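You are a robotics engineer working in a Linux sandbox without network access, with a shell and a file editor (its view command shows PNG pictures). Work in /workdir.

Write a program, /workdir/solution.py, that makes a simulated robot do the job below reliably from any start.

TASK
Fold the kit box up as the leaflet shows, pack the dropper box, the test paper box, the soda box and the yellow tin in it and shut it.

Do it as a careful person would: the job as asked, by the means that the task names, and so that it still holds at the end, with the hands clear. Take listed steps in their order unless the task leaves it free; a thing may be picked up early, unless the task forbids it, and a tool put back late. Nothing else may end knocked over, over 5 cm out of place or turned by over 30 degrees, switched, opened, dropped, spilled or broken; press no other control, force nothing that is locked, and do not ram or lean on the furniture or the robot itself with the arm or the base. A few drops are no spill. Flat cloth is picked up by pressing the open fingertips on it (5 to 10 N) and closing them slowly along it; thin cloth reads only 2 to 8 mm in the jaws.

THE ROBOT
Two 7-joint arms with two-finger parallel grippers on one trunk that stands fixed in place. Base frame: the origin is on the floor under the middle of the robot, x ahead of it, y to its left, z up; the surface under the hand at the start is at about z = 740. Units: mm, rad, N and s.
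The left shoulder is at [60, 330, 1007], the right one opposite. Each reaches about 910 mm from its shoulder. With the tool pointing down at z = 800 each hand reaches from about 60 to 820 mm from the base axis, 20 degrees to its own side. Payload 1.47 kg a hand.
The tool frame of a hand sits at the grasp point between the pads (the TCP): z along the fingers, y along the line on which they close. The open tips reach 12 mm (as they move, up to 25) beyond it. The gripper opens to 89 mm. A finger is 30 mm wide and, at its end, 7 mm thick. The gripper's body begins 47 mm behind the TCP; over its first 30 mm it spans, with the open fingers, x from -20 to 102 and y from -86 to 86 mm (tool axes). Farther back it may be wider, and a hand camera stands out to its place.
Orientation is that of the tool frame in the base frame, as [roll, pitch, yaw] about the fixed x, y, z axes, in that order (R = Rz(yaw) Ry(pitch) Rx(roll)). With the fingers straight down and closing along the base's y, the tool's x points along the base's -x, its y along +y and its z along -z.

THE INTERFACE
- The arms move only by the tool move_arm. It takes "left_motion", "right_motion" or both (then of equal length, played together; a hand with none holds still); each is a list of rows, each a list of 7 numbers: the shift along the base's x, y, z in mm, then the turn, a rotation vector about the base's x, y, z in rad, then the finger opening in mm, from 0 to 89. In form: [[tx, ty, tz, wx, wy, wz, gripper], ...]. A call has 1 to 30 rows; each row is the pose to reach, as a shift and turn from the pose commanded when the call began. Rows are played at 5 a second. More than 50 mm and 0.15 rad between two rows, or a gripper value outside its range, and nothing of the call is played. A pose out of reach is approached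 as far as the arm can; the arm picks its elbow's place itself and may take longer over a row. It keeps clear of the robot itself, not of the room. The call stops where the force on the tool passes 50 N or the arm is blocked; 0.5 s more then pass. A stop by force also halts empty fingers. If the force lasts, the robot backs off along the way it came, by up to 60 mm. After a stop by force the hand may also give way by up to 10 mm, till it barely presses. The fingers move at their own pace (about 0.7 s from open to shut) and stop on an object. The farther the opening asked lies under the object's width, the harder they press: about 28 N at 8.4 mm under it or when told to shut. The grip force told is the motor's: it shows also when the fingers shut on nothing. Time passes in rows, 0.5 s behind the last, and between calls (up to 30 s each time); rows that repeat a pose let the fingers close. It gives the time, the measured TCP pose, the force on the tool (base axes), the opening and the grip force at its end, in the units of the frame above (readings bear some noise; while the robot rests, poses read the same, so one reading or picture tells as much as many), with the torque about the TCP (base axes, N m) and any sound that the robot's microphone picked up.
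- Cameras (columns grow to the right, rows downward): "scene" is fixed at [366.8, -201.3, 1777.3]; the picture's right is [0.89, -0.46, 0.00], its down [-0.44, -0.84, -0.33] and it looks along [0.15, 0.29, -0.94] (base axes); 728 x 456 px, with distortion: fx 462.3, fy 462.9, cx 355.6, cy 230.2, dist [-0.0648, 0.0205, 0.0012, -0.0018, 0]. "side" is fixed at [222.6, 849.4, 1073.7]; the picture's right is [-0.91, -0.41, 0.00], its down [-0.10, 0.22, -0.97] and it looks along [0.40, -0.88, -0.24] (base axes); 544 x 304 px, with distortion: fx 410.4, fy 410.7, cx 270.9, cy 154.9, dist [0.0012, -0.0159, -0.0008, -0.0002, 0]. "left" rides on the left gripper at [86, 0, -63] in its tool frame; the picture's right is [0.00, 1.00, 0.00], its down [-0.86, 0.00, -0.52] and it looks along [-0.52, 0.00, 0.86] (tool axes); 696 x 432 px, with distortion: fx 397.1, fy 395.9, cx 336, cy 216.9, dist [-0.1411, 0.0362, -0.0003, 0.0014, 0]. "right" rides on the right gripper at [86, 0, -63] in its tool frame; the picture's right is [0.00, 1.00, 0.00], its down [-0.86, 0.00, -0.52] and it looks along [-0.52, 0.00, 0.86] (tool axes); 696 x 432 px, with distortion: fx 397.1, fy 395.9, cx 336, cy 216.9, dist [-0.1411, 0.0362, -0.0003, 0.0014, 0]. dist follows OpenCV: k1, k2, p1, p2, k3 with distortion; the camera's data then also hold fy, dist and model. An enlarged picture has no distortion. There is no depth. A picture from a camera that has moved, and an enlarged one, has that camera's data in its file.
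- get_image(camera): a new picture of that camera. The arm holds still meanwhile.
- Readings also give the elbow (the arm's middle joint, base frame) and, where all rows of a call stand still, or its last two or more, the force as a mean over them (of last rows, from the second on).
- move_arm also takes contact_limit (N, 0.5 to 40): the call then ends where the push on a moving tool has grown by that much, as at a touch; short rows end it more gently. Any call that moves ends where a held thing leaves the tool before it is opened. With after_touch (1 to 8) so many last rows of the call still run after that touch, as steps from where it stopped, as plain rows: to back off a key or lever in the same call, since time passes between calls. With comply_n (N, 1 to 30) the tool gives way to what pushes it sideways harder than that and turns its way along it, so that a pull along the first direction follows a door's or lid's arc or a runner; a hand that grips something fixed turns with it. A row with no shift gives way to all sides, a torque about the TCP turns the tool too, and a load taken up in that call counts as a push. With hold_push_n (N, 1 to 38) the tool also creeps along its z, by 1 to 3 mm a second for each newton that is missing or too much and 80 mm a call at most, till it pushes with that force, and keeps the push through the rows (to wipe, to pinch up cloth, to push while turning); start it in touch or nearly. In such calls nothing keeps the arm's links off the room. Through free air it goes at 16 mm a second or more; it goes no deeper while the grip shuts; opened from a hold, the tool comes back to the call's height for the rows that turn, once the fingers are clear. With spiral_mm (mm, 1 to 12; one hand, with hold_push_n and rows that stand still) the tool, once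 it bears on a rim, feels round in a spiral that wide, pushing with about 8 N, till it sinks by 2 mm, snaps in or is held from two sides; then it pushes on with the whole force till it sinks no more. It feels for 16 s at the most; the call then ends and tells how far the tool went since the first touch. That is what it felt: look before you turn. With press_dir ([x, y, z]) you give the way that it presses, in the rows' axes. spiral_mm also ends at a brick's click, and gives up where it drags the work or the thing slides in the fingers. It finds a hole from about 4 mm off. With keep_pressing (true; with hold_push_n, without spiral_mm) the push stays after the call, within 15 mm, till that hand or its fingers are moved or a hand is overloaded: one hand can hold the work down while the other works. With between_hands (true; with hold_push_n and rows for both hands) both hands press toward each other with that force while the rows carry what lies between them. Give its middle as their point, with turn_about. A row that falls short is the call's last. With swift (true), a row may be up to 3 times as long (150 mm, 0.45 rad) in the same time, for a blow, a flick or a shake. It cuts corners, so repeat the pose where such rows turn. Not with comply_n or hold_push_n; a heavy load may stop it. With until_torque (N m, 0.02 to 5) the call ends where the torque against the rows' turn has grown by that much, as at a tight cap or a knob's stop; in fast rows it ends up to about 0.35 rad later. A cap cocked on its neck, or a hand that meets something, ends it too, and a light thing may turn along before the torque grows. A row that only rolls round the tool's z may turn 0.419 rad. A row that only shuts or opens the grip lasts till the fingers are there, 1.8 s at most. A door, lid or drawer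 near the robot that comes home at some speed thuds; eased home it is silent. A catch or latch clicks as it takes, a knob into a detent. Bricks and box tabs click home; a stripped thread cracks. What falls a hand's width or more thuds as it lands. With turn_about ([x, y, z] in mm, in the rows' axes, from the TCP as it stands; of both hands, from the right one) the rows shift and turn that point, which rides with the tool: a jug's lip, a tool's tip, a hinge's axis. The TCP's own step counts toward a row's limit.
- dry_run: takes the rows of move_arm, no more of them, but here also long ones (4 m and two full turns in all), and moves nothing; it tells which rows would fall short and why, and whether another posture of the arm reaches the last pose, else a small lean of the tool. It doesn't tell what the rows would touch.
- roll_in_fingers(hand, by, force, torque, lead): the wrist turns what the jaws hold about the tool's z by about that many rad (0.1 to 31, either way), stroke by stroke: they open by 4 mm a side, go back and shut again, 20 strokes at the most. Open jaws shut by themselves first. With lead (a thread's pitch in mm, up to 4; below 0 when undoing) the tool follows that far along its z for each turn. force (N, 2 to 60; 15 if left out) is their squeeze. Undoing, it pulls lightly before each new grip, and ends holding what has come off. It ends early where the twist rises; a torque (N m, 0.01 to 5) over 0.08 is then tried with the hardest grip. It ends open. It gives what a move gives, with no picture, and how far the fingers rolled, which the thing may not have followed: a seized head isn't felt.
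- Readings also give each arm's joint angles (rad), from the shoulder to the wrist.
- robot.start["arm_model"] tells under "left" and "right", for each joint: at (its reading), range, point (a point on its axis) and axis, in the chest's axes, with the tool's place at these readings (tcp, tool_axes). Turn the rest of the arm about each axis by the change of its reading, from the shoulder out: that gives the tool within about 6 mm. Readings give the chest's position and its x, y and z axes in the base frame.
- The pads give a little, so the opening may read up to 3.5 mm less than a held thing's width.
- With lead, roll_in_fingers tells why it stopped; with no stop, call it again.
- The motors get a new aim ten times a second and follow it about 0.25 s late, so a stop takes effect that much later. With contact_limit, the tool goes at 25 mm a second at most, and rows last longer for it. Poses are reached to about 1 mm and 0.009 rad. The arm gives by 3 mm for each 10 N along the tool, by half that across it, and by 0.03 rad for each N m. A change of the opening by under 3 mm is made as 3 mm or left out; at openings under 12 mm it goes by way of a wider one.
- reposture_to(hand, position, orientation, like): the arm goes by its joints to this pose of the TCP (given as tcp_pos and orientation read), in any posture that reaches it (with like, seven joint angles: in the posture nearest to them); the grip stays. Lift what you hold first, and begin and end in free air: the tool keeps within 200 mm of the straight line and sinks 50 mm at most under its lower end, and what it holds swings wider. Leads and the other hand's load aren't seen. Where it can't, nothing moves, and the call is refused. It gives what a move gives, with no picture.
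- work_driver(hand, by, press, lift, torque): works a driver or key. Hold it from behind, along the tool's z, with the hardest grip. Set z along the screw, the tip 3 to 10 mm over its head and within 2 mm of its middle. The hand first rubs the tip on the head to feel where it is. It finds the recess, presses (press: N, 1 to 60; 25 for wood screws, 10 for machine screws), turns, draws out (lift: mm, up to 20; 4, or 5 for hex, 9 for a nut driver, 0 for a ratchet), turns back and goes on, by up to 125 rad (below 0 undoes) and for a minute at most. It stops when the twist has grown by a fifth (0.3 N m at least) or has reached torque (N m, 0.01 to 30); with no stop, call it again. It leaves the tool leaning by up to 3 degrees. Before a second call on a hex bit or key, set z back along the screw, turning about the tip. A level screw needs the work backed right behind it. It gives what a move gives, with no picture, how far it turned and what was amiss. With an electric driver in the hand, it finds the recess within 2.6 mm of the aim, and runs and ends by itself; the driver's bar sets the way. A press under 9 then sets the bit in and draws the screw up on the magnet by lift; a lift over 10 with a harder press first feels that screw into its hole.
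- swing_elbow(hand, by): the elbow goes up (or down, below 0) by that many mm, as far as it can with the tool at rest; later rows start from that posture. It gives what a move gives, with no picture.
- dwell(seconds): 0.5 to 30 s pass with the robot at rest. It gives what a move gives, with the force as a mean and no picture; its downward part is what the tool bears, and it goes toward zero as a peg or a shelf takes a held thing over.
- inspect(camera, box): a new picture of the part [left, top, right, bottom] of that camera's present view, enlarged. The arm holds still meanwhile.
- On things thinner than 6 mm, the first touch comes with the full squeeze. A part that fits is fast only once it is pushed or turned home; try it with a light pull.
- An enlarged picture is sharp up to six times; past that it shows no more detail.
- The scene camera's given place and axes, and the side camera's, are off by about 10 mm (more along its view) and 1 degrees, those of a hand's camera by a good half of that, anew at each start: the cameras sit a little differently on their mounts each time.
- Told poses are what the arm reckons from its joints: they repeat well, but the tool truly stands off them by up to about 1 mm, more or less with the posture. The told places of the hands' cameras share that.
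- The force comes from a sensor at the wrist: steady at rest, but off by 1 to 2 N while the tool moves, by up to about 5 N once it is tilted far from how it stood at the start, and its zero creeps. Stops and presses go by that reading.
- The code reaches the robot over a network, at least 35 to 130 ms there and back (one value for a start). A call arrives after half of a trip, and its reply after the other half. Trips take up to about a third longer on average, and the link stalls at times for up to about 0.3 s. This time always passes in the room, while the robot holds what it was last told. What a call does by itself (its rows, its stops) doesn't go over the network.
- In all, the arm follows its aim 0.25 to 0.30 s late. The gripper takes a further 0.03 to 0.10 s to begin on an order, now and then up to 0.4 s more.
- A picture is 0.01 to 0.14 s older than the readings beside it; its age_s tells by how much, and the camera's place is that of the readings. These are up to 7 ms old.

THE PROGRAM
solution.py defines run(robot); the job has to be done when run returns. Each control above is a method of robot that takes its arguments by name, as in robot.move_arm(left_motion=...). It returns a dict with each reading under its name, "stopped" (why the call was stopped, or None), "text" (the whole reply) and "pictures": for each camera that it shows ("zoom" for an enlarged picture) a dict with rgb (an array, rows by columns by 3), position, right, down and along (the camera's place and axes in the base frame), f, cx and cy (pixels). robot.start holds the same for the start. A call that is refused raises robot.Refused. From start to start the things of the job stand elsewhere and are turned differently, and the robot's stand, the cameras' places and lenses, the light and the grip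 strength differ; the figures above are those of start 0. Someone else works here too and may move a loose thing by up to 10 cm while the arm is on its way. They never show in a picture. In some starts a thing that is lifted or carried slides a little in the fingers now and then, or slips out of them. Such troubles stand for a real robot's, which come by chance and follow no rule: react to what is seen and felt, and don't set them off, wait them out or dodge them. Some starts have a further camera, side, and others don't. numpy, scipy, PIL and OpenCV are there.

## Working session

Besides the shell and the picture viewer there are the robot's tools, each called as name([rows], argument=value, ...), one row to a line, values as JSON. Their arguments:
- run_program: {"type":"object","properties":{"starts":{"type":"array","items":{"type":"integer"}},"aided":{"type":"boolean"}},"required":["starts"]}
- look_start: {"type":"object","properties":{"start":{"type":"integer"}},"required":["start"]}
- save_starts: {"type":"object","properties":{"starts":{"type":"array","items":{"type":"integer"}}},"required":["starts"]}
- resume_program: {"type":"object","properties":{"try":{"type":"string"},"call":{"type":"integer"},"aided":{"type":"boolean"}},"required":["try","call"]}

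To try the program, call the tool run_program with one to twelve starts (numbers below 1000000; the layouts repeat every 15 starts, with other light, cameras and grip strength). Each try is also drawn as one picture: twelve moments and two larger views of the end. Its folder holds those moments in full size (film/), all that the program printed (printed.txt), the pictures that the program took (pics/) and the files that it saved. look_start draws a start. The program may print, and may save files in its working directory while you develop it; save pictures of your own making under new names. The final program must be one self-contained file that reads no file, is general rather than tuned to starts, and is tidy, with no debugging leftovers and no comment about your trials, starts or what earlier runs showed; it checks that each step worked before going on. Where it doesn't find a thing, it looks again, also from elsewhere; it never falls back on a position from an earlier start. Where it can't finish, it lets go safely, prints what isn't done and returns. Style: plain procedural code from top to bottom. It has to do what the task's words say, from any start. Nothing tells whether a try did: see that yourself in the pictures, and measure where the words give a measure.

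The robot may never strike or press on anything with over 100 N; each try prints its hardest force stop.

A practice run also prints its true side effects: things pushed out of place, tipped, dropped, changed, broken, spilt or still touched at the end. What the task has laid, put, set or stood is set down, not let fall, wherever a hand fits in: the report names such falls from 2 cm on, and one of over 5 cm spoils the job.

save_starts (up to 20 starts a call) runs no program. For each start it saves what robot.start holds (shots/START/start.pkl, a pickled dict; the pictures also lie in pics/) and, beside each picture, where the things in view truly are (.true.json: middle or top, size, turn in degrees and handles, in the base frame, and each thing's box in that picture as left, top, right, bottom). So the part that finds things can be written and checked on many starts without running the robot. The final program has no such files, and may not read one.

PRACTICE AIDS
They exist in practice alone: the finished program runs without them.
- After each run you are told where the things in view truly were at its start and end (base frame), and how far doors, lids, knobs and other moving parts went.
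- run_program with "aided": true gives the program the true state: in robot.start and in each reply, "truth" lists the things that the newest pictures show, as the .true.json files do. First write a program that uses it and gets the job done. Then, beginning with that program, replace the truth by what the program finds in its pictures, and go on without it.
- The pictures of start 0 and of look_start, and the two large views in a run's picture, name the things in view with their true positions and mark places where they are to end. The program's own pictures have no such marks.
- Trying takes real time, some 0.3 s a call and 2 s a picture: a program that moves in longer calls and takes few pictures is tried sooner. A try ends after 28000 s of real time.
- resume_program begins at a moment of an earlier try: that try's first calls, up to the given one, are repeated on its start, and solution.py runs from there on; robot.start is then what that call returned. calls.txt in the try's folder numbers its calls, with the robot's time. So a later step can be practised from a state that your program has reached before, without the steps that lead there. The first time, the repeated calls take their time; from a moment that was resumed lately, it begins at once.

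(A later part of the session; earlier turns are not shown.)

run_program(starts=[75,76,77,78,79,80,81,82,83,84,85,86])

```text
start 75: the program ran to its end; ended at 1044 s after 423 calls; force stops 0; side effects: none; picture: runs/046_start75/film.png
truly, at the start (base frame, mm): kit box middle [610.0, 99.0, 741.0], turned 164.0 degrees; dropper box middle [557.0, -313.0, 750.0], turned -155.0 degrees; kit box inside top [609.0, 98.0, 743.0], turned 164.0 degrees; test paper box middle [485.0, 311.0, 749.0], turned -23.0 degrees; soda box middle [737.0, -159.0, 750.0], turned 178.0 degrees; yellow tin middle [592.0, 348.0, 749.0], turned 76.0 degrees; kit box right lid wing middle [457.0, -85.0, 741.0], turned to 0.0 degrees (shut 90.0, open 0.0); kit box lid middle [549.0, -108.0, 741.0], turned to 0.0 degrees (shut 90.0, open 0.0); kit box lid flap middle [521.0, -205.0, 741.0], turned to 0.0 degrees (shut 90.0, open 0.0); kit box right back ear middle [478.0, 23.0, 741.0], turned to 0.0 degrees (shut 90.0, open 0.0); kit box back wall middle [579.0, -7.0, 741.0], turned to -0.0 degrees (shut 90.0, open 0.0); kit box left lid wing middle [640.0, -138.0, 741.0], turned to 0.0 degrees (shut 90.0, open 0.0); kit box right side middle [508.0, 129.0, 741.0], turned to 0.0 degrees (shut 90.0, open 0.0); kit box right front ear middle [539.0, 237.0, 741.0], turned to -0.0 degrees (shut 90.0, open 0.0); kit box left back ear middle [680.0, -36.0, 741.0], turned to 0.0 degrees (shut 90.0, open 0.0); kit box front wall middle [640.0, 206.0, 741.0], turned to -0.0 degrees (shut 90.0, open 0.0)
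truly, at the end (base frame, mm): kit box middle [506.0, 85.0, 741.0], turned -180.0 degrees; dropper box middle [480.0, 49.0, 753.0], turned -180.0 degrees; kit box inside top [506.0, 83.0, 743.0], turned -180.0 degrees; test paper box middle [472.0, 107.0, 752.0], turned 1.0 degrees; soda box middle [540.0, 107.0, 753.0], turned -180.0 degrees; yellow tin middle [553.0, 47.0, 752.0], turned 76.0 degrees; peg pot middle [610.0, 491.0, 760.0], turned -90.0 degrees; clothes peg middle [495.0, 506.0, 745.0], turned -70.0 degrees; silica gel tin middle [495.0, -561.0, 746.0], turned -90.0 degrees; crucible shelf middle [610.0, -561.0, 754.0], turned -20.0 degrees; kit box wall top middle [505.0, 169.0, 789.0], turned to 90.8 degrees (shut 90.0, open 0.0); small crucible middle [510.0, -641.0, 754.0], turned -90.0 degrees; kit box front wall middle [505.0, 172.0, 766.0], turned to 89.4 degrees (shut 90.0, open 0.0); kit box left front ear middle [558.0, 169.0, 766.0], turned to 89.6 degrees (shut 90.0, open 0.0); kit box inner wall middle [505.0, 165.0, 766.0], turned to 88.3 degrees (shut 90.0, open 0.0); kit box lid flap middle [505.0, 160.0, 765.0], turned to 85.3 degrees (shut 90.0, open 0.0)
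truly, parts that move: kit box right lid wing turns from 90 (shut) to 0 (open) degrees: 0 at the start, -0.1 to 150.6 on the way, 88.7 at the end; kit box lid turns from 90 (shut) to 0 (open) degrees: 0 at the start, -0.3 to 94.4 on the way, 94.4 at the end; kit box lid flap turns from 90 (shut) to 0 (open) degrees: 0 at the start, -0.1 to 161.4 on the way, 85.3 at the end; kit box right back ear turns from 90 (shut) to 0 (open) degrees: 0 at the start, -9.1 to 154.1 on the way, 89.5 at the end; kit box back wall turns from 90 (shut) to 0 (open) degrees: -0 at the start, -0.2 to 90.5 on the way, 87.5 at the end; kit box left lid wing turns from 90 (shut) to 0 (open) degrees: 0 at the start, 0 to 154 on the way, 90.3 at the end; kit box right side turns from 90 (shut) to 0 (open) degrees: 0 at the start, -0.2 to 138.9 on the way, 89.6 at the end; kit box right front ear turns from 90 (shut) to 0 (open) degrees: -0 at the start, -9.1 to 147.8 on the way, 89.6 at the end
packing: stopped in row 4 (left hand): the held thing left the tool; the commanded pose is now the measured one
The kit box is folded, packed and shut.

start 76: the program ran to its end; ended at 948 s after 397 calls; force stops 0; side effects: none; picture: runs/046_start76/film.png
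truly, at the start (base frame, mm): kit box middle [567.0, 30.0, 741.0], turned -21.0 degrees; dropper box middle [487.0, -230.0, 750.0], turned 58.0 degrees; kit box inside top [568.0, 32.0, 743.0], turned -21.0 degrees; test paper box middle [530.0, 385.0, 749.0], turned -45.0 degrees; soda box middle [735.0, -245.0, 750.0], turned 71.0 degrees; yellow tin middle [731.0, 426.0, 749.0], turned 12.0 degrees; kit box left back ear middle [509.0, 171.0, 741.0], turned to 0.0 degrees (shut 90.0, open 0.0); kit box left side middle [469.0, 69.0, 741.0], turned to 0.0 degrees (shut 90.0, open 0.0); kit box left lid wing middle [558.0, 269.0, 741.0], turned to 0.0 degrees (shut 90.0, open 0.0); kit box left front ear middle [428.0, -36.0, 741.0], turned to -0.0 degrees (shut 90.0, open 0.0); kit box inner wall middle [507.0, -124.0, 741.0], turned to 0.0 degrees (shut 90.0, open 0.0); kit box back wall middle [608.0, 133.0, 741.0], turned to -0.0 degrees (shut 90.0, open 0.0); kit box wall top middle [517.0, -98.0, 741.0], turned to -0.0 degrees (shut 90.0, open 0.0); kit box front wall middle [527.0, -73.0, 741.0], turned to -0.0 degrees (shut 90.0, open 0.0); kit box lid middle [646.0, 231.0, 741.0], turned to 0.0 degrees (shut 90.0, open 0.0); kit box right front ear middle [624.0, -113.0, 741.0], turned to -0.0 degrees (shut 90.0, open 0.0)
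truly, at the end (base frame, mm): kit box middle [505.0, -70.0, 741.0], turned 0.0 degrees; dropper box middle [478.0, -35.0, 753.0], turned 0.0 degrees; kit box inside top [505.0, -68.0, 743.0], turned 0.0 degrees; test paper box middle [472.0, -93.0, 752.0], turned 1.0 degrees; soda box middle [542.0, -92.0, 753.0], turned 0.0 degrees; yellow tin middle [549.0, -31.0, 752.0], turned 10.0 degrees; silica gel tin middle [495.0, -461.0, 746.0], turned -90.0 degrees; crucible shelf middle [610.0, -461.0, 754.0], turned -20.0 degrees; small crucible middle [510.0, -541.0, 754.0], turned -90.0 degrees; peg pot middle [610.0, 591.0, 760.0], turned -90.0 degrees; small crucible middle [510.0, -611.0, 754.0], turned -90.0 degrees; clothes peg middle [495.0, 606.0, 745.0], turned -70.0 degrees; desiccator bowl middle [660.0, -601.0, 770.0], turned -90.0 degrees; desiccator lid middle [760.0, -471.0, 765.0], turned -90.0 degrees; kit box wall top middle [505.0, -154.0, 789.0], turned to 94.3 degrees (shut 90.0, open 0.0); kit box front wall middle [505.0, -157.0, 766.0], turned to 89.4 degrees (shut 90.0, open 0.0)
truly, parts that move: kit box left back ear turns from 90 (shut) to 0 (open) degrees: 0 at the start, -8.5 to 151.9 on the way, 89.4 at the end; kit box left side turns from 90 (shut) to 0 (open) degrees: 0 at the start, -0.6 to 138.6 on the way, 89.7 at the end; kit box left lid wing turns from 90 (shut) to 0 (open) degrees: 0 at the start, -0.2 to 153.5 on the way, 90.3 at the end; kit box left front ear turns from 90 (shut) to 0 (open) degrees: -0 at the start, -8.5 to 143.9 on the way, 89.6 at the end; kit box inner wall turns from 90 (shut) to 0 (open) degrees: 0 at the start, 0 to 109.1 on the way, 84.9 at the end; kit box back wall turns from 90 (shut) to 0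 (open) degrees: -0 at the start, -0.2 to 90.5 on the way, 87.5 at the end; kit box wall top turns from 90 (shut) to 0 (open) degrees: -0 at the start, -0 to 97.4 on the way, 94.3 at the end; kit box front wall turns from 90 (shut) to 0 (open) degrees: -0 at the start, -0.1 to 89.9 on the way, 89.4 at the end
packing: stopped in row 4 (right hand): the held thing left the tool; the commanded pose is now the measured one
The kit box is folded, packed and shut.

start 77: the program ran to its end; ended at 945 s after 396 calls; force stops 0; side effects: none; picture: runs/046_start77/film.png
truly, at the start (base frame, mm): kit box middle [500.0, 9.0, 741.0], turned 153.0 degrees; dropper box middle [622.0, -401.0, 750.0], turned -53.0 degrees; kit box inside top [499.0, 8.0, 743.0], turned 153.0 degrees; test paper box middle [538.0, 276.0, 749.0], turned 130.0 degrees; soda box middle [670.0, -293.0, 750.0], turned 52.0 degrees; yellow tin middle [722.0, 227.0, 749.0], turned -89.0 degrees; kit box left lid wing middle [486.0, -230.0, 741.0], turned to 0.0 degrees (shut 90.0, open 0.0); kit box lid middle [403.0, -184.0, 741.0], turned to -0.0 degrees (shut 90.0, open 0.0); kit box left back ear middle [544.0, -137.0, 741.0], turned to 0.0 degrees (shut 90.0, open 0.0); kit box lid flap middle [357.0, -274.0, 741.0], turned to 0.0 degrees (shut 90.0, open 0.0); kit box back wall middle [450.0, -90.0, 741.0], turned to -0.0 degrees (shut 90.0, open 0.0); kit box right front ear middle [456.0, 157.0, 741.0], turned to -0.0 degrees (shut 90.0, open 0.0); kit box right lid wing middle [316.0, -144.0, 741.0], turned to 0.0 degrees (shut 90.0, open 0.0); kit box right side middle [405.0, 57.0, 741.0], turned to 0.0 degrees (shut 90.0, open 0.0); kit box front wall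 middle [550.0, 108.0, 741.0], turned to -0.0 degrees (shut 90.0, open 0.0); kit box wall top middle [562.0, 133.0, 741.0], turned to -0.0 degrees (shut 90.0, open 0.0)
truly, at the end (base frame, mm): kit box middle [457.0, 25.0, 741.0], turned -179.0 degrees; dropper box middle [431.0, -11.0, 753.0], turned -179.0 degrees; kit box inside top [457.0, 24.0, 743.0], turned -179.0 degrees; test paper box middle [423.0, 45.0, 752.0], turned -179.0 degrees; soda box middle [490.0, 47.0, 753.0], turned 2.0 degrees; yellow tin middle [502.0, -10.0, 752.0], turned -87.0 degrees; peg pot middle [560.0, 441.0, 760.0], turned -90.0 degrees; clothes peg middle [445.0, 456.0, 745.0], turned -70.0 degrees; crucible shelf middle [560.0, -611.0, 754.0], turned -20.0 degrees; silica gel tin middle [445.0, -611.0, 746.0], turned -90.0 degrees; desiccator lid middle [710.0, -621.0, 765.0], turned -90.0 degrees; small crucible middle [460.0, -691.0, 754.0], turned -90.0 degrees; kit box wall top middle [455.0, 109.0, 789.0], turned to 93.5 degrees (shut 90.0, open 0.0); kit box left front ear middle [508.0, 110.0, 766.0], turned to 89.6 degrees (shut 90.0, open 0.0); kit box front wall middle [455.0, 112.0, 766.0], turned to 89.4 degrees (shut 90.0, open 0.0); kit box inner wall middle [455.0, 105.0, 765.0], turned to 85.6 degrees (shut 90.0, open 0.0)
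truly, parts that move: kit box left lid wing turns from 90 (shut) to 0 (open) degrees: 0 at the start, 0 to 153.5 on the way, 89.8 at the end; kit box lid turns from 90 (shut) to 0 (open) degrees: -0 at the start, -0.4 to 93.9 on the way, 93.9 at the end; kit box left back ear turns from 90 (shut) to 0 (open) degrees: 0 at the start, -4.1 to 150.5 on the way, 89.4 at the end; kit box lid flap turns from 90 (shut) to 0 (open) degrees: 0 at the start, -0.1 to 161.5 on the way, 85.8 at the end; kit box back wall turns from 90 (shut) to 0 (open) degrees: -0 at the start, -0.2 to 90.5 on the way, 87.4 at the end; kit box right front ear turns from 90 (shut) to 0 (open) degrees: -0 at the start, -10.1 to 148.1 on the way, 89.6 at the end; kit box right lid wing turns from 90 (shut) to 0 (open) degrees: 0 at the start, 0 to 151.4 on the way, 89 at the end; kit box right side turns from 90 (shut) to 0 (open) degrees: 0 at the start, -0.1 to 139.4 on the way, 89.6 at the end
packing: the soda box is not in the jaws
The kit box is folded, packed and shut.

start 78: the program ran to its end; ended at 957 s after 393 calls; force stops 0; side effects: none; picture: runs/046_start78/film.png
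truly, at the start (base frame, mm): kit box middle [546.0, -1.0, 741.0], turned 17.0 degrees; dropper box middle [813.0, -287.0, 750.0], turned 89.0 degrees; kit box inside top [545.0, 0.0, 743.0], turned 17.0 degrees; test paper box middle [657.0, 230.0, 749.0], turned 116.0 degrees; soda box middle [547.0, -315.0, 750.0], turned 31.0 degrees; yellow tin middle [630.0, 339.0, 749.0], turned -72.0 degrees; kit box left front ear middle [477.0, -140.0, 741.0], turned to -0.0 degrees (shut 90.0, open 0.0); kit box left lid wing middle [391.0, 181.0, 741.0], turned to 0.0 degrees (shut 90.0, open 0.0); kit box lid middle [483.0, 206.0, 741.0], turned to -0.0 degrees (shut 90.0, open 0.0); kit box left back ear middle [413.0, 73.0, 741.0], turned to 0.0 degrees (shut 90.0, open 0.0); kit box back wall middle [514.0, 105.0, 741.0], turned to -0.0 degrees (shut 90.0, open 0.0); kit box left side middle [445.0, -32.0, 741.0], turned to 0.0 degrees (shut 90.0, open 0.0); kit box front wall middle [578.0, -107.0, 741.0], turned to -0.0 degrees (shut 90.0, open 0.0); kit box wall top middle [586.0, -134.0, 741.0], turned to -0.0 degrees (shut 90.0, open 0.0); kit box inner wall middle [594.0, -159.0, 741.0], turned to 0.0 degrees (shut 90.0, open 0.0); kit box lid flap middle [454.0, 302.0, 741.0], turned to 0.0 degrees (shut 90.0, open 0.0)
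truly, at the end (base frame, mm): kit box middle [501.0, -66.0, 741.0], turned 0.0 degrees; dropper box middle [476.0, -29.0, 753.0], turned 0.0 degrees; kit box inside top [501.0, -64.0, 743.0], turned 0.0 degrees; test paper box middle [468.0, -86.0, 752.0], turned 0.0 degrees; soda box middle [535.0, -87.0, 753.0], turned 0.0 degrees; yellow tin middle [544.0, -26.0, 752.0], turned -72.0 degrees; silica gel tin middle [495.0, -511.0, 746.0], turned -90.0 degrees; crucible shelf middle [610.0, -511.0, 754.0], turned -20.0 degrees; peg pot middle [610.0, 541.0, 760.0], turned -90.0 degrees; clothes peg middle [495.0, 556.0, 745.0], turned -70.0 degrees; desiccator lid middle [760.0, -521.0, 765.0], turned -90.0 degrees; kit box wall top middle [501.0, -149.0, 789.0], turned to 91.0 degrees (shut 90.0, open 0.0); kit box front wall middle [501.0, -152.0, 766.0], turned to 89.4 degrees (shut 90.0, open 0.0); kit box right front ear middle [553.0, -149.0, 766.0], turned to 89.6 degrees (shut 90.0, open 0.0); kit box inner wall middle [501.0, -145.0, 766.0], turned to 88.1 degrees (shut 90.0, open 0.0); kit box lid flap middle [501.0, -141.0, 764.0], turned to 85.2 degrees (shut 90.0, open 0.0)
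truly, parts that move: kit box left front ear turns from 90 (shut) to 0 (open) degrees: -0 at the start, -8 to 146.7 on the way, 89.6 at the end; kit box left lid wing turns from 90 (shut) to 0 (open) degrees: 0 at the start, -0.3 to 154.1 on the way, 90.6 at the end; kit box lid turns from 90 (shut) to 0 (open) degrees: -0 at the start, -0.6 to 94.5 on the way, 94.5 at the end; kit box left back ear turns from 90 (shut) to 0 (open) degrees: 0 at the start, -8 to 153 on the way, 89.5 at the end; kit box back wall turns from 90 (shut) to 0 (open) degrees: -0 at the start, -0.2 to 90.5 on the way, 87.5 at the end; kit box left side turns from 90 (shut) to 0 (open) degrees: 0 at the start, -0.4 to 138.4 on the way, 89.6 at the end; kit box front wall turns from 90 (shut) to 0 (open) degrees: -0 at the start, -0.1 to 90.8 on the way, 89.4 at the end; kit box wall top turns from 90 (shut) to 0 (open) degrees: -0 at the start, -0 to 98.3 on the way, 91 at the end
The kit box is folded, packed and shut.

start 79: the program ran to its end; ended at 1078 s after 436 calls; force stops 0; side effects: none; picture: runs/046_start79/film.png
truly, at the start (base frame, mm): kit box middle [606.0, 70.0, 741.0], turned 174.0 degrees; dropper box middle [648.0, -390.0, 750.0], turned 141.0 degrees; kit box inside top [606.0, 68.0, 743.0], turned 174.0 degrees; test paper box middle [811.0, 211.0, 749.0], turned -107.0 degrees; soda box middle [786.0, -47.0, 750.0], turned 138.0 degrees; yellow tin middle [492.0, 278.0, 749.0], turned -19.0 degrees; kit box right front ear middle [513.0, 193.0, 741.0], turned to -0.0 degrees (shut 90.0, open 0.0); kit box right side middle [501.0, 81.0, 741.0], turned to 0.0 degrees (shut 90.0, open 0.0); kit box front wall middle [618.0, 180.0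, 741.0], turned to -0.0 degrees (shut 90.0, open 0.0); kit box wall top middle [621.0, 207.0, 741.0], turned to -0.0 degrees (shut 90.0, open 0.0); kit box right back ear middle [489.0, -28.0, 741.0], turned to 0.0 degrees (shut 90.0, open 0.0); kit box inner wall middle [624.0, 234.0, 741.0], turned to 0.0 degrees (shut 90.0, open 0.0); kit box right lid wing middle [486.0, -138.0, 741.0], turned to 0.0 degrees (shut 90.0, open 0.0); kit box back wall middle [593.0, -40.0, 741.0], turned to -0.0 degrees (shut 90.0, open 0.0); kit box left front ear middle [723.0, 170.0, 741.0], turned to -0.0 degrees (shut 90.0, open 0.0); kit box left side middle [711.0, 58.0, 741.0], turned to 0.0 degrees (shut 90.0, open 0.0)
truly, at the end (base frame, mm): kit box middle [543.0, 94.0, 741.0], turned -179.0 degrees; dropper box middle [520.0, 57.0, 753.0], turned 1.0 degrees; kit box inside top [543.0, 92.0, 743.0], turned -179.0 degrees; test paper box middle [503.0, 114.0, 752.0], turned -178.0 degrees; soda box middle [577.0, 114.0, 753.0], turned -179.0 degrees; yellow tin middle [588.0, 58.0, 752.0], turned -18.0 degrees; clothes peg middle [545.0, 456.0, 745.0], turned -70.0 degrees; peg pot middle [660.0, 441.0, 760.0], turned -90.0 degrees; silica gel tin middle [545.0, -611.0, 746.0], turned -90.0 degrees; kit box wall top middle [541.0, 177.0, 789.0], turned to 90.8 degrees (shut 90.0, open 0.0); kit box front wall middle [541.0, 181.0, 766.0], turned to 89.4 degrees (shut 90.0, open 0.0); kit box inner wall middle [541.0, 174.0, 766.0], turned to 88.4 degrees (shut 90.0, open 0.0); kit box left front ear middle [594.0, 179.0, 766.0], turned to 89.6 degrees (shut 90.0, open 0.0); crucible shelf middle [660.0, -611.0, 754.0], turned -20.0 degrees; kit box right front ear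 middle [489.0, 176.0, 766.0], turned to 89.6 degrees (shut 90.0, open 0.0); kit box lid flap middle [542.0, 169.0, 765.0], turned to 85.6 degrees (shut 90.0, open 0.0)
truly, parts that move: kit box right front ear turns from 90 (shut) to 0 (open) degrees: -0 at the start, -8.7 to 150 on the way, 89.6 at the end; kit box right side turns from 90 (shut) to 0 (open) degrees: 0 at the start, -0.2 to 138.7 on the way, 89.5 at the end; kit box front wall turns from 90 (shut) to 0 (open) degrees: -0 at the start, -0.1 to 90.6 on the way, 89.4 at the end; kit box wall top turns from 90 (shut) to 0 (open) degrees: -0 at the start, -0.1 to 98 on the way, 90.8 at the end; kit box right back ear turns from 90 (shut) to 0 (open) degrees: 0 at the start, -8.6 to 153.4 on the way, 89.5 at the end; kit box inner wall turns from 90 (shut) to 0 (open) degrees: 0 at the start, -0.4 to 109.5 on the way, 88.4 at the end; kit box right lid wing turns from 90 (shut) to 0 (open) degrees: 0 at the start, -0.1 to 150.2 on the way, 88.4 at the end; kit box back wall turns from 90 (shut) to 0 (open) degrees: -0 at the start, -0.2 to 90.5 on the way, 87.5 at the end
The kit box is folded, packed and shut.

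start 80: the program ran to its end; ended at 915 s after 373 calls; force stops 0; side effects: none; picture: runs/046_start80/film.png
truly, at the start (base frame, mm): kit box middle [631.0, 114.0, 741.0], turned -177.0 degrees; dropper box middle [666.0, -342.0, 750.0], turned -174.0 degrees; kit box inside top [631.0, 112.0, 743.0], turned -177.0 degrees; test paper box middle [488.0, 331.0, 749.0], turned -132.0 degrees; soda box middle [462.0, -425.0, 750.0], turned -86.0 degrees; yellow tin middle [768.0, 315.0, 749.0], turned -132.0 degrees; kit box right lid wing middle [545.0, -110.0, 741.0], turned to 0.0 degrees (shut 90.0, open 0.0); kit box right back ear middle [530.0, -1.0, 741.0], turned to 0.0 degrees (shut 90.0, open 0.0); kit box lid middle [641.0, -102.0, 741.0], turned to 0.0 degrees (shut 90.0, open 0.0); kit box lid flap middle [646.0, -203.0, 741.0], turned to 0.0 degrees (shut 90.0, open 0.0); kit box back wall middle [636.0, 3.0, 741.0], turned to -0.0 degrees (shut 90.0, open 0.0); kit box right side middle [525.0, 109.0, 741.0], turned to 0.0 degrees (shut 90.0, open 0.0); kit box right front ear middle [520.0, 221.0, 741.0], turned to -0.0 degrees (shut 90.0, open 0.0); kit box left lid wing middle [736.0, -101.0, 741.0], turned to 0.0 degrees (shut 90.0, open 0.0); kit box left back ear middle [741.0, 9.0, 741.0], turned to 0.0 degrees (shut 90.0, open 0.0); kit box front wall middle [625.0, 224.0, 741.0], turned to -0.0 degrees (shut 90.0, open 0.0)
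truly, at the end (base frame, mm): kit box middle [500.0, 55.0, 741.0], turned -179.0 degrees; dropper box middle [475.0, 17.0, 753.0], turned -179.0 degrees; kit box inside top [500.0, 53.0, 743.0], turned -179.0 degrees; test paper box middle [467.0, 75.0, 752.0], turned 1.0 degrees; soda box middle [536.0, 75.0, 753.0], turned -179.0 degrees; yellow tin middle [544.0, 15.0, 752.0], turned -131.0 degrees; peg pot middle [610.0, 491.0, 760.0], turned -90.0 degrees; clothes peg middle [495.0, 506.0, 745.0], turned -70.0 degrees; silica gel tin middle [495.0, -561.0, 746.0], turned -90.0 degrees; crucible shelf middle [610.0, -561.0, 754.0], turned -20.0 degrees; small crucible middle [510.0, -641.0, 754.0], turned -90.0 degrees; kit box wall top middle [499.0, 138.0, 790.0], turned to 83.8 degrees (shut 90.0, open 0.0); desiccator lid middle [760.0, -571.0, 765.0], turned -90.0 degrees; kit box left front ear middle [551.0, 139.0, 766.0], turned to 89.6 degrees (shut 90.0, open 0.0); kit box front wall middle [499.0, 141.0, 766.0], turned to 89.4 degrees (shut 90.0, open 0.0); kit box inner wall middle [499.0, 134.0, 767.0], turned to 95.3 degrees (shut 90.0, open 0.0)
truly, parts that move: kit box right lid wing turns from 90 (shut) to 0 (open) degrees: 0 at the start, 0 to 151.2 on the way, 88.9 at the end; kit box right back ear turns from 90 (shut) to 0 (open) degrees: 0 at the start, -10.7 to 153.9 on the way, 89.8 at the end; kit box lid turns from 90 (shut) to 0 (open) degrees: 0 at the start, -1.2 to 93.9 on the way, 93.9 at the end; kit box lid flap turns from 90 (shut) to 0 (open) degrees: 0 at the start, -0.2 to 163.4 on the way, 85.8 at the end; kit box back wall turns from 90 (shut) to 0 (open) degrees: -0 at the start, -0.2 to 90.5 on the way, 87.6 at the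 end; kit box right side turns from 90 (shut) to 0 (open) degrees: 0 at the start, -0.2 to 139.7 on the way, 89.5 at the end; kit box right front ear turns from 90 (shut) to 0 (open) degrees: -0 at the start, -10.8 to 146.9 on the way, 89.6 at the end; kit box left lid wing turns from 90 (shut) to 0 (open) degrees: 0 at the start, 0 to 154.5 on the way, 90.4 at the end
The kit box is folded, packed and shut.

start 81: the program ran to its end; ended at 971 s after 391 calls; force stops 0; side effects: none; picture: runs/046_start81/film.png
truly, at the start (base frame, mm): kit box middle [619.0, 163.0, 741.0], turned 145.0 degrees; dropper box middle [557.0, -244.0, 750.0], turned -110.0 degrees; kit box inside top [618.0, 161.0, 743.0], turned 145.0 degrees; test paper box middle [540.0, 363.0, 749.0], turned -152.0 degrees; soda box middle [746.0, -143.0, 750.0], turned 113.0 degrees; yellow tin middle [727.0, 409.0, 749.0], turned -132.0 degrees; kit box lid flap middle [436.0, -96.0, 741.0], turned to 0.0 degrees (shut 90.0, open 0.0); kit box lid middle [494.0, -14.0, 741.0], turned to 0.0 degrees (shut 90.0, open 0.0); kit box left lid wing middle [570.0, -72.0, 741.0], turned to 0.0 degrees (shut 90.0, open 0.0); kit box right lid wing middle [414.0, 39.0, 741.0], turned to 0.0 degrees (shut 90.0, open 0.0); kit box back wall middle [555.0, 72.0, 741.0], turned to -0.0 degrees (shut 90.0, open 0.0); kit box left back ear middle [642.0, 12.0, 741.0], turned to 0.0 degrees (shut 90.0, open 0.0); kit box right back ear middle [469.0, 134.0, 741.0], turned to 0.0 degrees (shut 90.0, open 0.0); kit box right side middle [533.0, 224.0, 741.0], turned to 0.0 degrees (shut 90.0, open 0.0); kit box right front ear middle [598.0, 315.0, 741.0], turned to -0.0 degrees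 (shut 90.0, open 0.0); kit box left side middle [705.0, 102.0, 741.0], turned to 0.0 degrees (shut 90.0, open 0.0)
truly, at the end (base frame, mm): kit box middle [507.0, 83.0, 741.0], turned -180.0 degrees; dropper box middle [481.0, 46.0, 753.0], turned -179.0 degrees; kit box inside top [507.0, 81.0, 743.0], turned -180.0 degrees; test paper box middle [473.0, 104.0, 752.0], turned -180.0 degrees; soda box middle [541.0, 100.0, 753.0], turned 178.0 degrees; yellow tin middle [551.0, 47.0, 752.0], turned -132.0 degrees; silica gel tin middle [495.0, -461.0, 746.0], turned -90.0 degrees; crucible shelf middle [610.0, -461.0, 754.0], turned -20.0 degrees; small crucible middle [510.0, -541.0, 754.0], turned -90.0 degrees; peg pot middle [610.0, 591.0, 760.0], turned -90.0 degrees; small crucible middle [510.0, -611.0, 754.0], turned -90.0 degrees; clothes peg middle [495.0, 606.0, 745.0], turned -70.0 degrees; desiccator bowl middle [660.0, -601.0, 770.0], turned -90.0 degrees; kit box wall top middle [507.0, 166.0, 789.0], turned to 90.9 degrees (shut 90.0, open 0.0); desiccator lid middle [760.0, -471.0, 765.0], turned -90.0 degrees; kit box front wall middle [507.0, 169.0, 766.0], turned to 89.4 degrees (shut 90.0, open 0.0)
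truly, parts that move: kit box lid flap turns from 90 (shut) to 0 (open) degrees: 0 at the start, -0.1 to 164 on the way, 86 at the end; kit box lid turns from 90 (shut) to 0 (open) degrees: 0 at the start, -0.5 to 93.7 on the way, 93.7 at the end; kit box left lid wing turns from 90 (shut) to 0 (open) degrees: 0 at the start, 0 to 154.4 on the way, 90.4 at the end; kit box right lid wing turns from 90 (shut) to 0 (open) degrees: 0 at the start, -0.2 to 152.5 on the way, 89.8 at the end; kit box back wall turns from 90 (shut) to 0 (open) degrees: -0 at the start, -0.2 to 90.5 on the way, 87.4 at the end; kit box left back ear turns from 90 (shut) to 0 (open) degrees: 0 at the start, -3.8 to 151.7 on the way, 89.5 at the end; kit box right back ear turns from 90 (shut) to 0 (open) degrees: 0 at the start, -6.1 to 152.8 on the way, 89.5 at the end; kit box right side turns from 90 (shut) to 0 (open) degrees: 0 at the start, -0.1 to 137.5 on the way, 89.4 at the end
The kit box is folded, packed and shut.

start 82: the program ran to its end; ended at 1019 s after 433 calls; force stops 0; side effects: none; picture: runs/046_start82/film.png
truly, at the start (base frame, mm): kit box middle [517.0, 14.0, 741.0], turned 151.0 degrees; dropper box middle [414.0, -420.0, 750.0], turned -123.0 degrees; kit box inside top [516.0, 12.0, 743.0], turned 151.0 degrees; test paper box middle [444.0, 376.0, 749.0], turned 136.0 degrees; soda box middle [505.0, -324.0, 750.0], turned -35.0 degrees; yellow tin middle [542.0, 292.0, 749.0], turned -56.0 degrees; kit box right front ear middle [478.0, 163.0, 741.0], turned to -0.0 degrees (shut 90.0, open 0.0); kit box lid middle [414.0, -176.0, 741.0], turned to -0.0 degrees (shut 90.0, open 0.0); kit box left lid wing middle [496.0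, -225.0, 741.0], turned to 0.0 degrees (shut 90.0, open 0.0); kit box right side middle [424.0, 64.0, 741.0], turned to 0.0 degrees (shut 90.0, open 0.0); kit box back wall middle [464.0, -83.0, 741.0], turned to -0.0 degrees (shut 90.0, open 0.0); kit box right lid wing middle [328.0, -133.0, 741.0], turned to 0.0 degrees (shut 90.0, open 0.0); kit box lid flap middle [365.0, -265.0, 741.0], turned to 0.0 degrees (shut 90.0, open 0.0); kit box left back ear middle [557.0, -133.0, 741.0], turned to 0.0 degrees (shut 90.0, open 0.0); kit box front wall middle [570.0, 111.0, 741.0], turned to -0.0 degrees (shut 90.0, open 0.0); kit box wall top middle [583.0, 135.0, 741.0], turned to -0.0 degrees (shut 90.0, open 0.0)
truly, at the end (base frame, mm): kit box middle [459.0, 46.0, 741.0], turned 179.0 degrees; dropper box middle [435.0, 10.0, 753.0], turned 180.0 degrees; kit box inside top [459.0, 45.0, 743.0], turned 179.0 degrees; test paper box middle [427.0, 68.0, 752.0], turned 179.0 degrees; soda box middle [494.0, 66.0, 753.0], turned 180.0 degrees; yellow tin middle [503.0, 5.0, 752.0], turned -56.0 degrees; peg pot middle [560.0, 491.0, 760.0], turned -90.0 degrees; clothes peg middle [445.0, 506.0, 745.0], turned -70.0 degrees; crucible shelf middle [560.0, -561.0, 754.0], turned -20.0 degrees; silica gel tin middle [445.0, -561.0, 746.0], turned -90.0 degrees; desiccator lid middle [710.0, -571.0, 765.0], turned -90.0 degrees; small crucible middle [460.0, -641.0, 754.0], turned -90.0 degrees; kit box wall top middle [460.0, 130.0, 789.0], turned to 93.2 degrees (shut 90.0, open 0.0); desiccator bowl middle [610.0, -701.0, 770.0], turned -90.0 degrees; kit box left front ear middle [513.0, 129.0, 766.0], turned to 89.6 degrees (shut 90.0, open 0.0); kit box front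 wall middle [460.0, 133.0, 766.0], turned to 89.4 degrees (shut 90.0, open 0.0)
truly, parts that move: kit box right front ear turns from 90 (shut) to 0 (open) degrees: -0 at the start, -9.4 to 145.1 on the way, 89.6 at the end; kit box lid turns from 90 (shut) to 0 (open) degrees: -0 at the start, -0.3 to 94.1 on the way, 94.1 at the end; kit box left lid wing turns from 90 (shut) to 0 (open) degrees: 0 at the start, 0 to 155.7 on the way, 91.2 at the end; kit box right side turns from 90 (shut) to 0 (open) degrees: 0 at the start, 0 to 139 on the way, 89.6 at the end; kit box back wall turns from 90 (shut) to 0 (open) degrees: -0 at the start, -0.2 to 90.5 on the way, 87.5 at the end; kit box right lid wing turns from 90 (shut) to 0 (open) degrees: 0 at the start, -0.1 to 152.5 on the way, 89.8 at the end; kit box lid flap turns from 90 (shut) to 0 (open) degrees: 0 at the start, -0.1 to 161.5 on the way, 85.6 at the end; kit box left back ear turns from 90 (shut) to 0 (open) degrees: 0 at the start, -5.4 to 152.2 on the way, 89.4 at the end
The kit box is folded, packed and shut.

start 83: the program ran to its end; ended at 925 s after 382 calls; force stops 0; side effects: none; picture: runs/046_start83/film.png
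truly, at the start (base frame, mm): kit box middle [624.0, 86.0, 741.0], turned 173.0 degrees; dropper box middle [537.0, -294.0, 750.0], turned 165.0 degrees; kit box inside top [624.0, 85.0, 743.0], turned 173.0 degrees; test paper box middle [466.0, 352.0, 749.0], turned -124.0 degrees; soda box middle [634.0, -310.0, 750.0], turned 110.0 degrees; yellow tin middle [726.0, 359.0, 749.0], turned 151.0 degrees; kit box right front ear middle [534.0, 211.0, 741.0], turned to -0.0 degrees (shut 90.0, open 0.0); kit box right side middle [520.0, 100.0, 741.0], turned to 0.0 degrees (shut 90.0, open 0.0); kit box right lid wing middle [502.0, -119.0, 741.0], turned to 0.0 degrees (shut 90.0, open 0.0); kit box right back ear middle [506.0, -9.0, 741.0], turned to 0.0 degrees (shut 90.0, open 0.0); kit box front wall middle [639.0, 196.0, 741.0], turned to -0.0 degrees (shut 90.0, open 0.0); kit box wall top middle [642.0, 223.0, 741.0], turned to -0.0 degrees (shut 90.0, open 0.0); kit box inner wall middle [645.0, 250.0, 741.0], turned to 0.0 degrees (shut 90.0, open 0.0); kit box lid middle [597.0, -128.0, 741.0], turned to 0.0 degrees (shut 90.0, open 0.0); kit box lid flap middle [584.0, -228.0, 741.0], turned to 0.0 degrees (shut 90.0, open 0.0); kit box back wall middle [610.0, -23.0, 741.0], turned to -0.0 degrees (shut 90.0, open 0.0)
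truly, at the end (base frame, mm): kit box middle [502.0, 109.0, 741.0], turned -179.0 degrees; dropper box middle [477.0, 73.0, 753.0], turned -179.0 degrees; kit box inside top [502.0, 107.0, 743.0], turned -179.0 degrees; test paper box middle [470.0, 131.0, 752.0], turned 0.0 degrees; soda box middle [536.0, 132.0, 753.0], turned 2.0 degrees; yellow tin middle [547.0, 71.0, 752.0], turned 153.0 degrees; silica gel tin middle [495.0, -511.0, 746.0], turned -90.0 degrees; crucible shelf middle [610.0, -511.0, 754.0], turned -20.0 degrees; peg pot middle [610.0, 541.0, 760.0], turned -90.0 degrees; clothes peg middle [495.0, 556.0, 745.0], turned -70.0 degrees; small crucible middle [510.0, -591.0, 754.0], turned -90.0 degrees; kit box wall top middle [500.0, 192.0, 789.0], turned to 91.9 degrees (shut 90.0, open 0.0); kit box left front ear middle [553.0, 193.0, 766.0], turned to 89.6 degrees (shut 90.0, open 0.0); kit box front wall middle [500.0, 195.0, 766.0], turned to 89.4 degrees (shut 90.0, open 0.0); kit box inner wall middle [501.0, 188.0, 766.0], turned to 87.2 degrees (shut 90.0, open 0.0); kit box lid flap middle [501.0, 184.0, 766.0], turned to 85.6 degrees (shut 90.0, open 0.0)
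truly, parts that move: kit box right front ear turns from 90 (shut) to 0 (open) degrees: -0 at the start, -11.5 to 145.6 on the way, 89.6 at the end; kit box right side turns from 90 (shut) to 0 (open) degrees: 0 at the start, -0.5 to 140 on the way, 89.5 at the end; kit box right lid wing turns from 90 (shut) to 0 (open) degrees: 0 at the start, -0.1 to 150.9 on the way, 88.8 at the end; kit box right back ear turns from 90 (shut) to 0 (open) degrees: 0 at the start, -11.4 to 154.8 on the way, 89.4 at the end; kit box front wall turns from 90 (shut) to 0 (open) degrees: -0 at the start, -0.1 to 89.9 on the way, 89.4 at the end; kit box wall top turns from 90 (shut) to 0 (open) degrees: -0 at the start, -0.1 to 97.5 on the way, 91.9 at the end; kit box inner wall turns from 90 (shut) to 0 (open) degrees: 0 at the start, -0.4 to 102.8 on the way, 87.2 at the end; kit box lid turns from 90 (shut) to 0 (open) degrees: 0 at the start, -0.4 to 94.1 on the way, 94.1 at the end
The kit box is folded, packed and shut.

start 84: the program ran to its end; ended at 959 s after 396 calls; force stops 0; side effects: none; picture: runs/046_start84/film.png
truly, at the start (base frame, mm): kit box middle [634.0, -110.0, 741.0], turned 23.0 degrees; dropper box middle [526.0, -351.0, 750.0], turned 16.0 degrees; kit box inside top [633.0, -108.0, 743.0], turned 23.0 degrees; test paper box middle [513.0, 282.0, 749.0], turned -94.0 degrees; soda box middle [625.0, -375.0, 750.0], turned 28.0 degrees; yellow tin middle [603.0, 304.0, 749.0], turned -110.0 degrees; kit box lid flap middle [508.0, 181.0, 741.0], turned to 0.0 degrees (shut 90.0, open 0.0); kit box left lid wing middle [459.0, 53.0, 741.0], turned to 0.0 degrees (shut 90.0, open 0.0); kit box lid middle [548.0,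 89.0, 741.0], turned to -0.0 degrees (shut 90.0, open 0.0); kit box left side middle [537.0, -152.0, 741.0], turned to 0.0 degrees (shut 90.0, open 0.0); kit box right lid wing middle [634.0, 129.0, 741.0], turned to 0.0 degrees (shut 90.0, open 0.0); kit box left back ear middle [493.0, -51.0, 741.0], turned to 0.0 degrees (shut 90.0, open 0.0); kit box left front ear middle [582.0, -255.0, 741.0], turned to -0.0 degrees (shut 90.0, open 0.0); kit box back wall middle [590.0, -8.0, 741.0], turned to -0.0 degrees (shut 90.0, open 0.0); kit box right back ear middle [687.0, 33.0, 741.0], turned to 0.0 degrees (shut 90.0, open 0.0); kit box front wall middle [678.0, -211.0, 741.0], turned to -0.0 degrees (shut 90.0, open 0.0)
truly, at the end (base frame, mm): kit box middle [551.0, -112.0, 741.0], turned 0.0 degrees; dropper box middle [525.0, -76.0, 753.0], turned 0.0 degrees; kit box inside top [551.0, -110.0, 743.0], turned 0.0 degrees; test paper box middle [520.0, -134.0, 752.0], turned 0.0 degrees; soda box middle [586.0, -134.0, 753.0], turned 1.0 degrees; yellow tin middle [595.0, -73.0, 752.0], turned -109.0 degrees; clothes peg middle [545.0, 506.0, 745.0], turned -70.0 degrees; peg pot middle [660.0, 491.0, 760.0], turned -90.0 degrees; silica gel tin middle [545.0, -561.0, 746.0], turned -90.0 degrees; kit box wall top middle [551.0, -196.0, 789.0], turned to 90.9 degrees (shut 90.0, open 0.0); crucible shelf middle [660.0, -561.0, 754.0], turned -20.0 degrees; kit box front wall middle [551.0, -199.0, 766.0], turned to 89.4 degrees (shut 90.0, open 0.0); kit box left front ear middle [499.0, -196.0, 766.0], turned to 89.6 degrees (shut 90.0, open 0.0); kit box inner wall middle [551.0, -192.0, 766.0], turned to 88.3 degrees (shut 90.0, open 0.0); kit box lid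 flap middle [551.0, -187.0, 766.0], turned to 85.7 degrees (shut 90.0, open 0.0); kit box right front ear middle [604.0, -195.0, 766.0], turned to 89.6 degrees (shut 90.0, open 0.0)
truly, parts that move: kit box lid flap turns from 90 (shut) to 0 (open) degrees: 0 at the start, -0.1 to 162.3 on the way, 85.7 at the end; kit box left lid wing turns from 90 (shut) to 0 (open) degrees: 0 at the start, -0.3 to 150.9 on the way, 88.8 at the end; kit box lid turns from 90 (shut) to 0 (open) degrees: -0 at the start, -0.4 to 94 on the way, 94 at the end; kit box left side turns from 90 (shut) to 0 (open) degrees: 0 at the start, -0.5 to 139.5 on the way, 89.5 at the end; kit box right lid wing turns from 90 (shut) to 0 (open) degrees: 0 at the start, 0 to 157.3 on the way, 91.8 at the end; kit box left back ear turns from 90 (shut) to 0 (open) degrees: 0 at the start, -10.4 to 153.8 on the way, 89.5 at the end; kit box left front ear turns from 90 (shut) to 0 (open) degrees: -0 at the start, -10.4 to 145 on the way, 89.6 at the end; kit box back wall turns from 90 (shut) to 0 (open) degrees: -0 at the start, -0.2 to 90.5 on the way, 87.5 at the end
The kit box is folded, packed and shut.

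start 85: the program ran to its end; ended at 1033 s after 432 calls; force stops 0; side effects: none; picture: runs/046_start85/film.png
truly, at the start (base frame, mm): kit box middle [631.0, 80.0, 741.0], turned 176.0 degrees; dropper box middle [567.0, -316.0, 750.0], turned 64.0 degrees; kit box inside top [630.0, 79.0, 743.0], turned 176.0 degrees; test paper box middle [649.0, 391.0, 749.0], turned -147.0 degrees; soda box middle [752.0, -283.0, 750.0], turned -51.0 degrees; yellow tin middle [791.0, 292.0, 749.0], turned -157.0 degrees; kit box right lid wing middle [519.0, -131.0, 741.0], turned to 0.0 degrees (shut 90.0, open 0.0); kit box right front ear middle [534.0, 200.0, 741.0], turned to -0.0 degrees (shut 90.0, open 0.0); kit box right side middle [525.0, 88.0, 741.0], turned to -0.0 degrees (shut 90.0, open 0.0); kit box right back ear middle [517.0, -22.0, 741.0], turned to 0.0 degrees (shut 90.0, open 0.0); kit box lid middle [614.0, -135.0, 741.0], turned to 0.0 degrees (shut 90.0, open 0.0); kit box lid flap middle [607.0, -236.0, 741.0], turned to 0.0 degrees (shut 90.0, open 0.0); kit box front wall middle [639.0, 191.0, 741.0], turned to -0.0 degrees (shut 90.0, open 0.0); kit box back wall middle [622.0, -30.0, 741.0], turned to -0.0 degrees (shut 90.0, open 0.0); kit box wall top middle [641.0, 218.0, 741.0], turned to -0.0 degrees (shut 90.0, open 0.0); kit box inner wall middle [643.0, 245.0, 741.0], turned to 0.0 degrees (shut 90.0, open 0.0)
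truly, at the end (base frame, mm): kit box middle [595.0, 79.0, 741.0], turned 178.0 degrees; dropper box middle [569.0, 44.0, 753.0], turned -2.0 degrees; kit box inside top [595.0, 78.0, 743.0], turned 178.0 degrees; test paper box middle [562.0, 101.0, 752.0], turned -1.0 degrees; soda box middle [630.0, 100.0, 753.0], turned -2.0 degrees; yellow tin middle [640.0, 39.0, 752.0], turned -161.0 degrees; clothes peg middle [595.0, 506.0, 745.0], turned -70.0 degrees; silica gel tin middle [595.0, -561.0, 746.0], turned -90.0 degrees; peg pot middle [710.0, 491.0, 760.0], turned -90.0 degrees; kit box wall top middle [598.0, 163.0, 789.0], turned to 91.6 degrees (shut 90.0, open 0.0); small crucible middle [610.0, -641.0, 754.0], turned -90.0 degrees; crucible shelf middle [710.0, -561.0, 754.0], turned -20.0 degrees; kit box right front ear middle [545.0, 164.0, 766.0], turned to 89.6 degrees (shut 90.0, open 0.0); kit box front wall middle [598.0, 166.0, 766.0], turned to 89.4 degrees (shut 90.0, open 0.0); kit box inner wall middle [598.0, 159.0, 766.0], turned to 87.6 degrees (shut 90.0, open 0.0); kit box lid flap middle [598.0, 155.0, 766.0], turned to 85.8 degrees (shut 90.0, open 0.0)
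truly, parts that move: kit box right lid wing turns from 90 (shut) to 0 (open) degrees: 0 at the start, -1.1 to 151.1 on the way, 88.9 at the end; kit box right front ear turns from 90 (shut) to 0 (open) degrees: -0 at the start, -7.8 to 147 on the way, 89.6 at the end; kit box right side turns from 90 (shut) to 0 (open) degrees: -0 at the start, -1.4 to 138.3 on the way, 89.5 at the end; kit box right back ear turns from 90 (shut) to 0 (open) degrees: 0 at the start, -7.8 to 152.3 on the way, 89.4 at the end; kit box lid turns from 90 (shut) to 0 (open) degrees: 0 at the start, -0.3 to 93.9 on the way, 93.9 at the end; kit box lid flap turns from 90 (shut) to 0 (open) degrees: 0 at the start, -0.1 to 160.1 on the way, 85.8 at the end; kit box front wall turns from 90 (shut) to 0 (open) degrees: -0 at the start, -0.1 to 89.9 on the way, 89.4 at the end; kit box back wall turns from 90 (shut) to 0 (open) degrees: -0 at the start, -0.2 to 90.5 on the way, 87.4 at the end
packing: the yellow tin is not in the jaws
The kit box is folded, packed and shut.

start 86: the program ran to its end; ended at 1029 s after 432 calls; force stops 0; side effects: none; picture: runs/046_start86/film.png
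truly, at the start (base frame, mm): kit box middle [658.0, 4.0, 741.0], turned 168.0 degrees; dropper box middle [502.0, -376.0, 750.0], turned -86.0 degrees; kit box inside top [657.0, 3.0, 743.0], turned 168.0 degrees; test paper box middle [544.0, 243.0, 749.0], turned 103.0 degrees; soda box middle [774.0, -345.0, 750.0], turned 92.0 degrees; yellow tin middle [759.0, 277.0, 749.0], turned -109.0 degrees; kit box right lid wing middle [518.0, -191.0, 741.0], turned to 0.0 degrees (shut 90.0, open 0.0); kit box lid flap middle [592.0, -306.0, 741.0], turned to 0.0 degrees (shut 90.0, open 0.0); kit box lid middle [613.0, -207.0, 741.0], turned to 0.0 degrees (shut 90.0, open 0.0); kit box left lid wing middle [705.0, -230.0, 741.0], turned to 0.0 degrees (shut 90.0, open 0.0); kit box right back ear middle [532.0, -82.0, 741.0], turned to 0.0 degrees (shut 90.0, open 0.0); kit box back wall middle [635.0, -104.0, 741.0], turned to -0.0 degrees (shut 90.0, open 0.0); kit box left back ear middle [738.0, -126.0, 741.0], turned to 0.0 degrees (shut 90.0, open 0.0); kit box right side middle [554.0, 26.0, 741.0], turned to 0.0 degrees (shut 90.0, open 0.0); kit box right front ear middle [578.0, 136.0, 741.0], turned to -0.0 degrees (shut 90.0, open 0.0); silica gel tin middle [545.0, -561.0, 746.0], turned -90.0 degrees
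truly, at the end (base frame, mm): kit box middle [555.0, 77.0, 741.0], turned 180.0 degrees; dropper box middle [528.0, 40.0, 753.0], turned -180.0 degrees; kit box inside top [555.0, 75.0, 743.0], turned 180.0 degrees; test paper box middle [522.0, 99.0, 752.0], turned 180.0 degrees; soda box middle [588.0, 98.0, 753.0], turned 0.0 degrees; yellow tin middle [600.0, 41.0, 752.0], turned -110.0 degrees; clothes peg middle [545.0, 506.0, 745.0], turned -70.0 degrees; peg pot middle [660.0, 491.0, 760.0], turned -90.0 degrees; silica gel tin middle [545.0, -561.0, 746.0], turned -90.0 degrees; crucible shelf middle [660.0, -561.0, 754.0], turned -20.0 degrees; small crucible middle [560.0, -641.0, 754.0], turned -90.0 degrees; kit box wall top middle [556.0, 160.0, 789.0], turned to 91.0 degrees (shut 90.0, open 0.0); kit box front wall middle [556.0, 164.0, 766.0], turned to 89.4 degrees (shut 90.0, open 0.0); kit box right front ear middle [503.0, 160.0, 766.0], turned to 89.6 degrees (shut 90.0, open 0.0); kit box inner wall middle [556.0, 156.0, 766.0], turned to 88.2 degrees (shut 90.0, open 0.0); kit box left front ear middle [608.0, 160.0, 766.0], turned to 89.6 degrees (shut 90.0, open 0.0)
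truly, parts that move: kit box right lid wing turns from 90 (shut) to 0 (open) degrees: 0 at the start, 0 to 153.7 on the way, 90.3 at the end; kit box lid flap turns from 90 (shut) to 0 (open) degrees: 0 at the start, -0.1 to 163 on the way, 85.7 at the end; kit box lid turns from 90 (shut) to 0 (open) degrees: 0 at the start, -0.4 to 94.1 on the way, 94.1 at the end; kit box left lid wing turns from 90 (shut) to 0 (open) degrees: 0 at the start, 0 to 155.3 on the way, 90.7 at the end; kit box right back ear turns from 90 (shut) to 0 (open) degrees: 0 at the start, -9.3 to 152.7 on the way, 89.8 at the end; kit box back wall turns from 90 (shut) to 0 (open) degrees: -0 at the start, -0.2 to 90.5 on the way, 87.7 at the end; kit box left back ear turns from 90 (shut) to 0 (open) degrees: 0 at the start, -3.9 to 152.6 on the way, 89.8 at the end; kit box right side turns from 90 (shut) to 0 (open) degrees: 0 at the start, -0.1 to 139 on the way, 89.5 at the end
bringing the blank into reach: the test paper box is not in the jaws
The kit box is folded, packed and shut.
```

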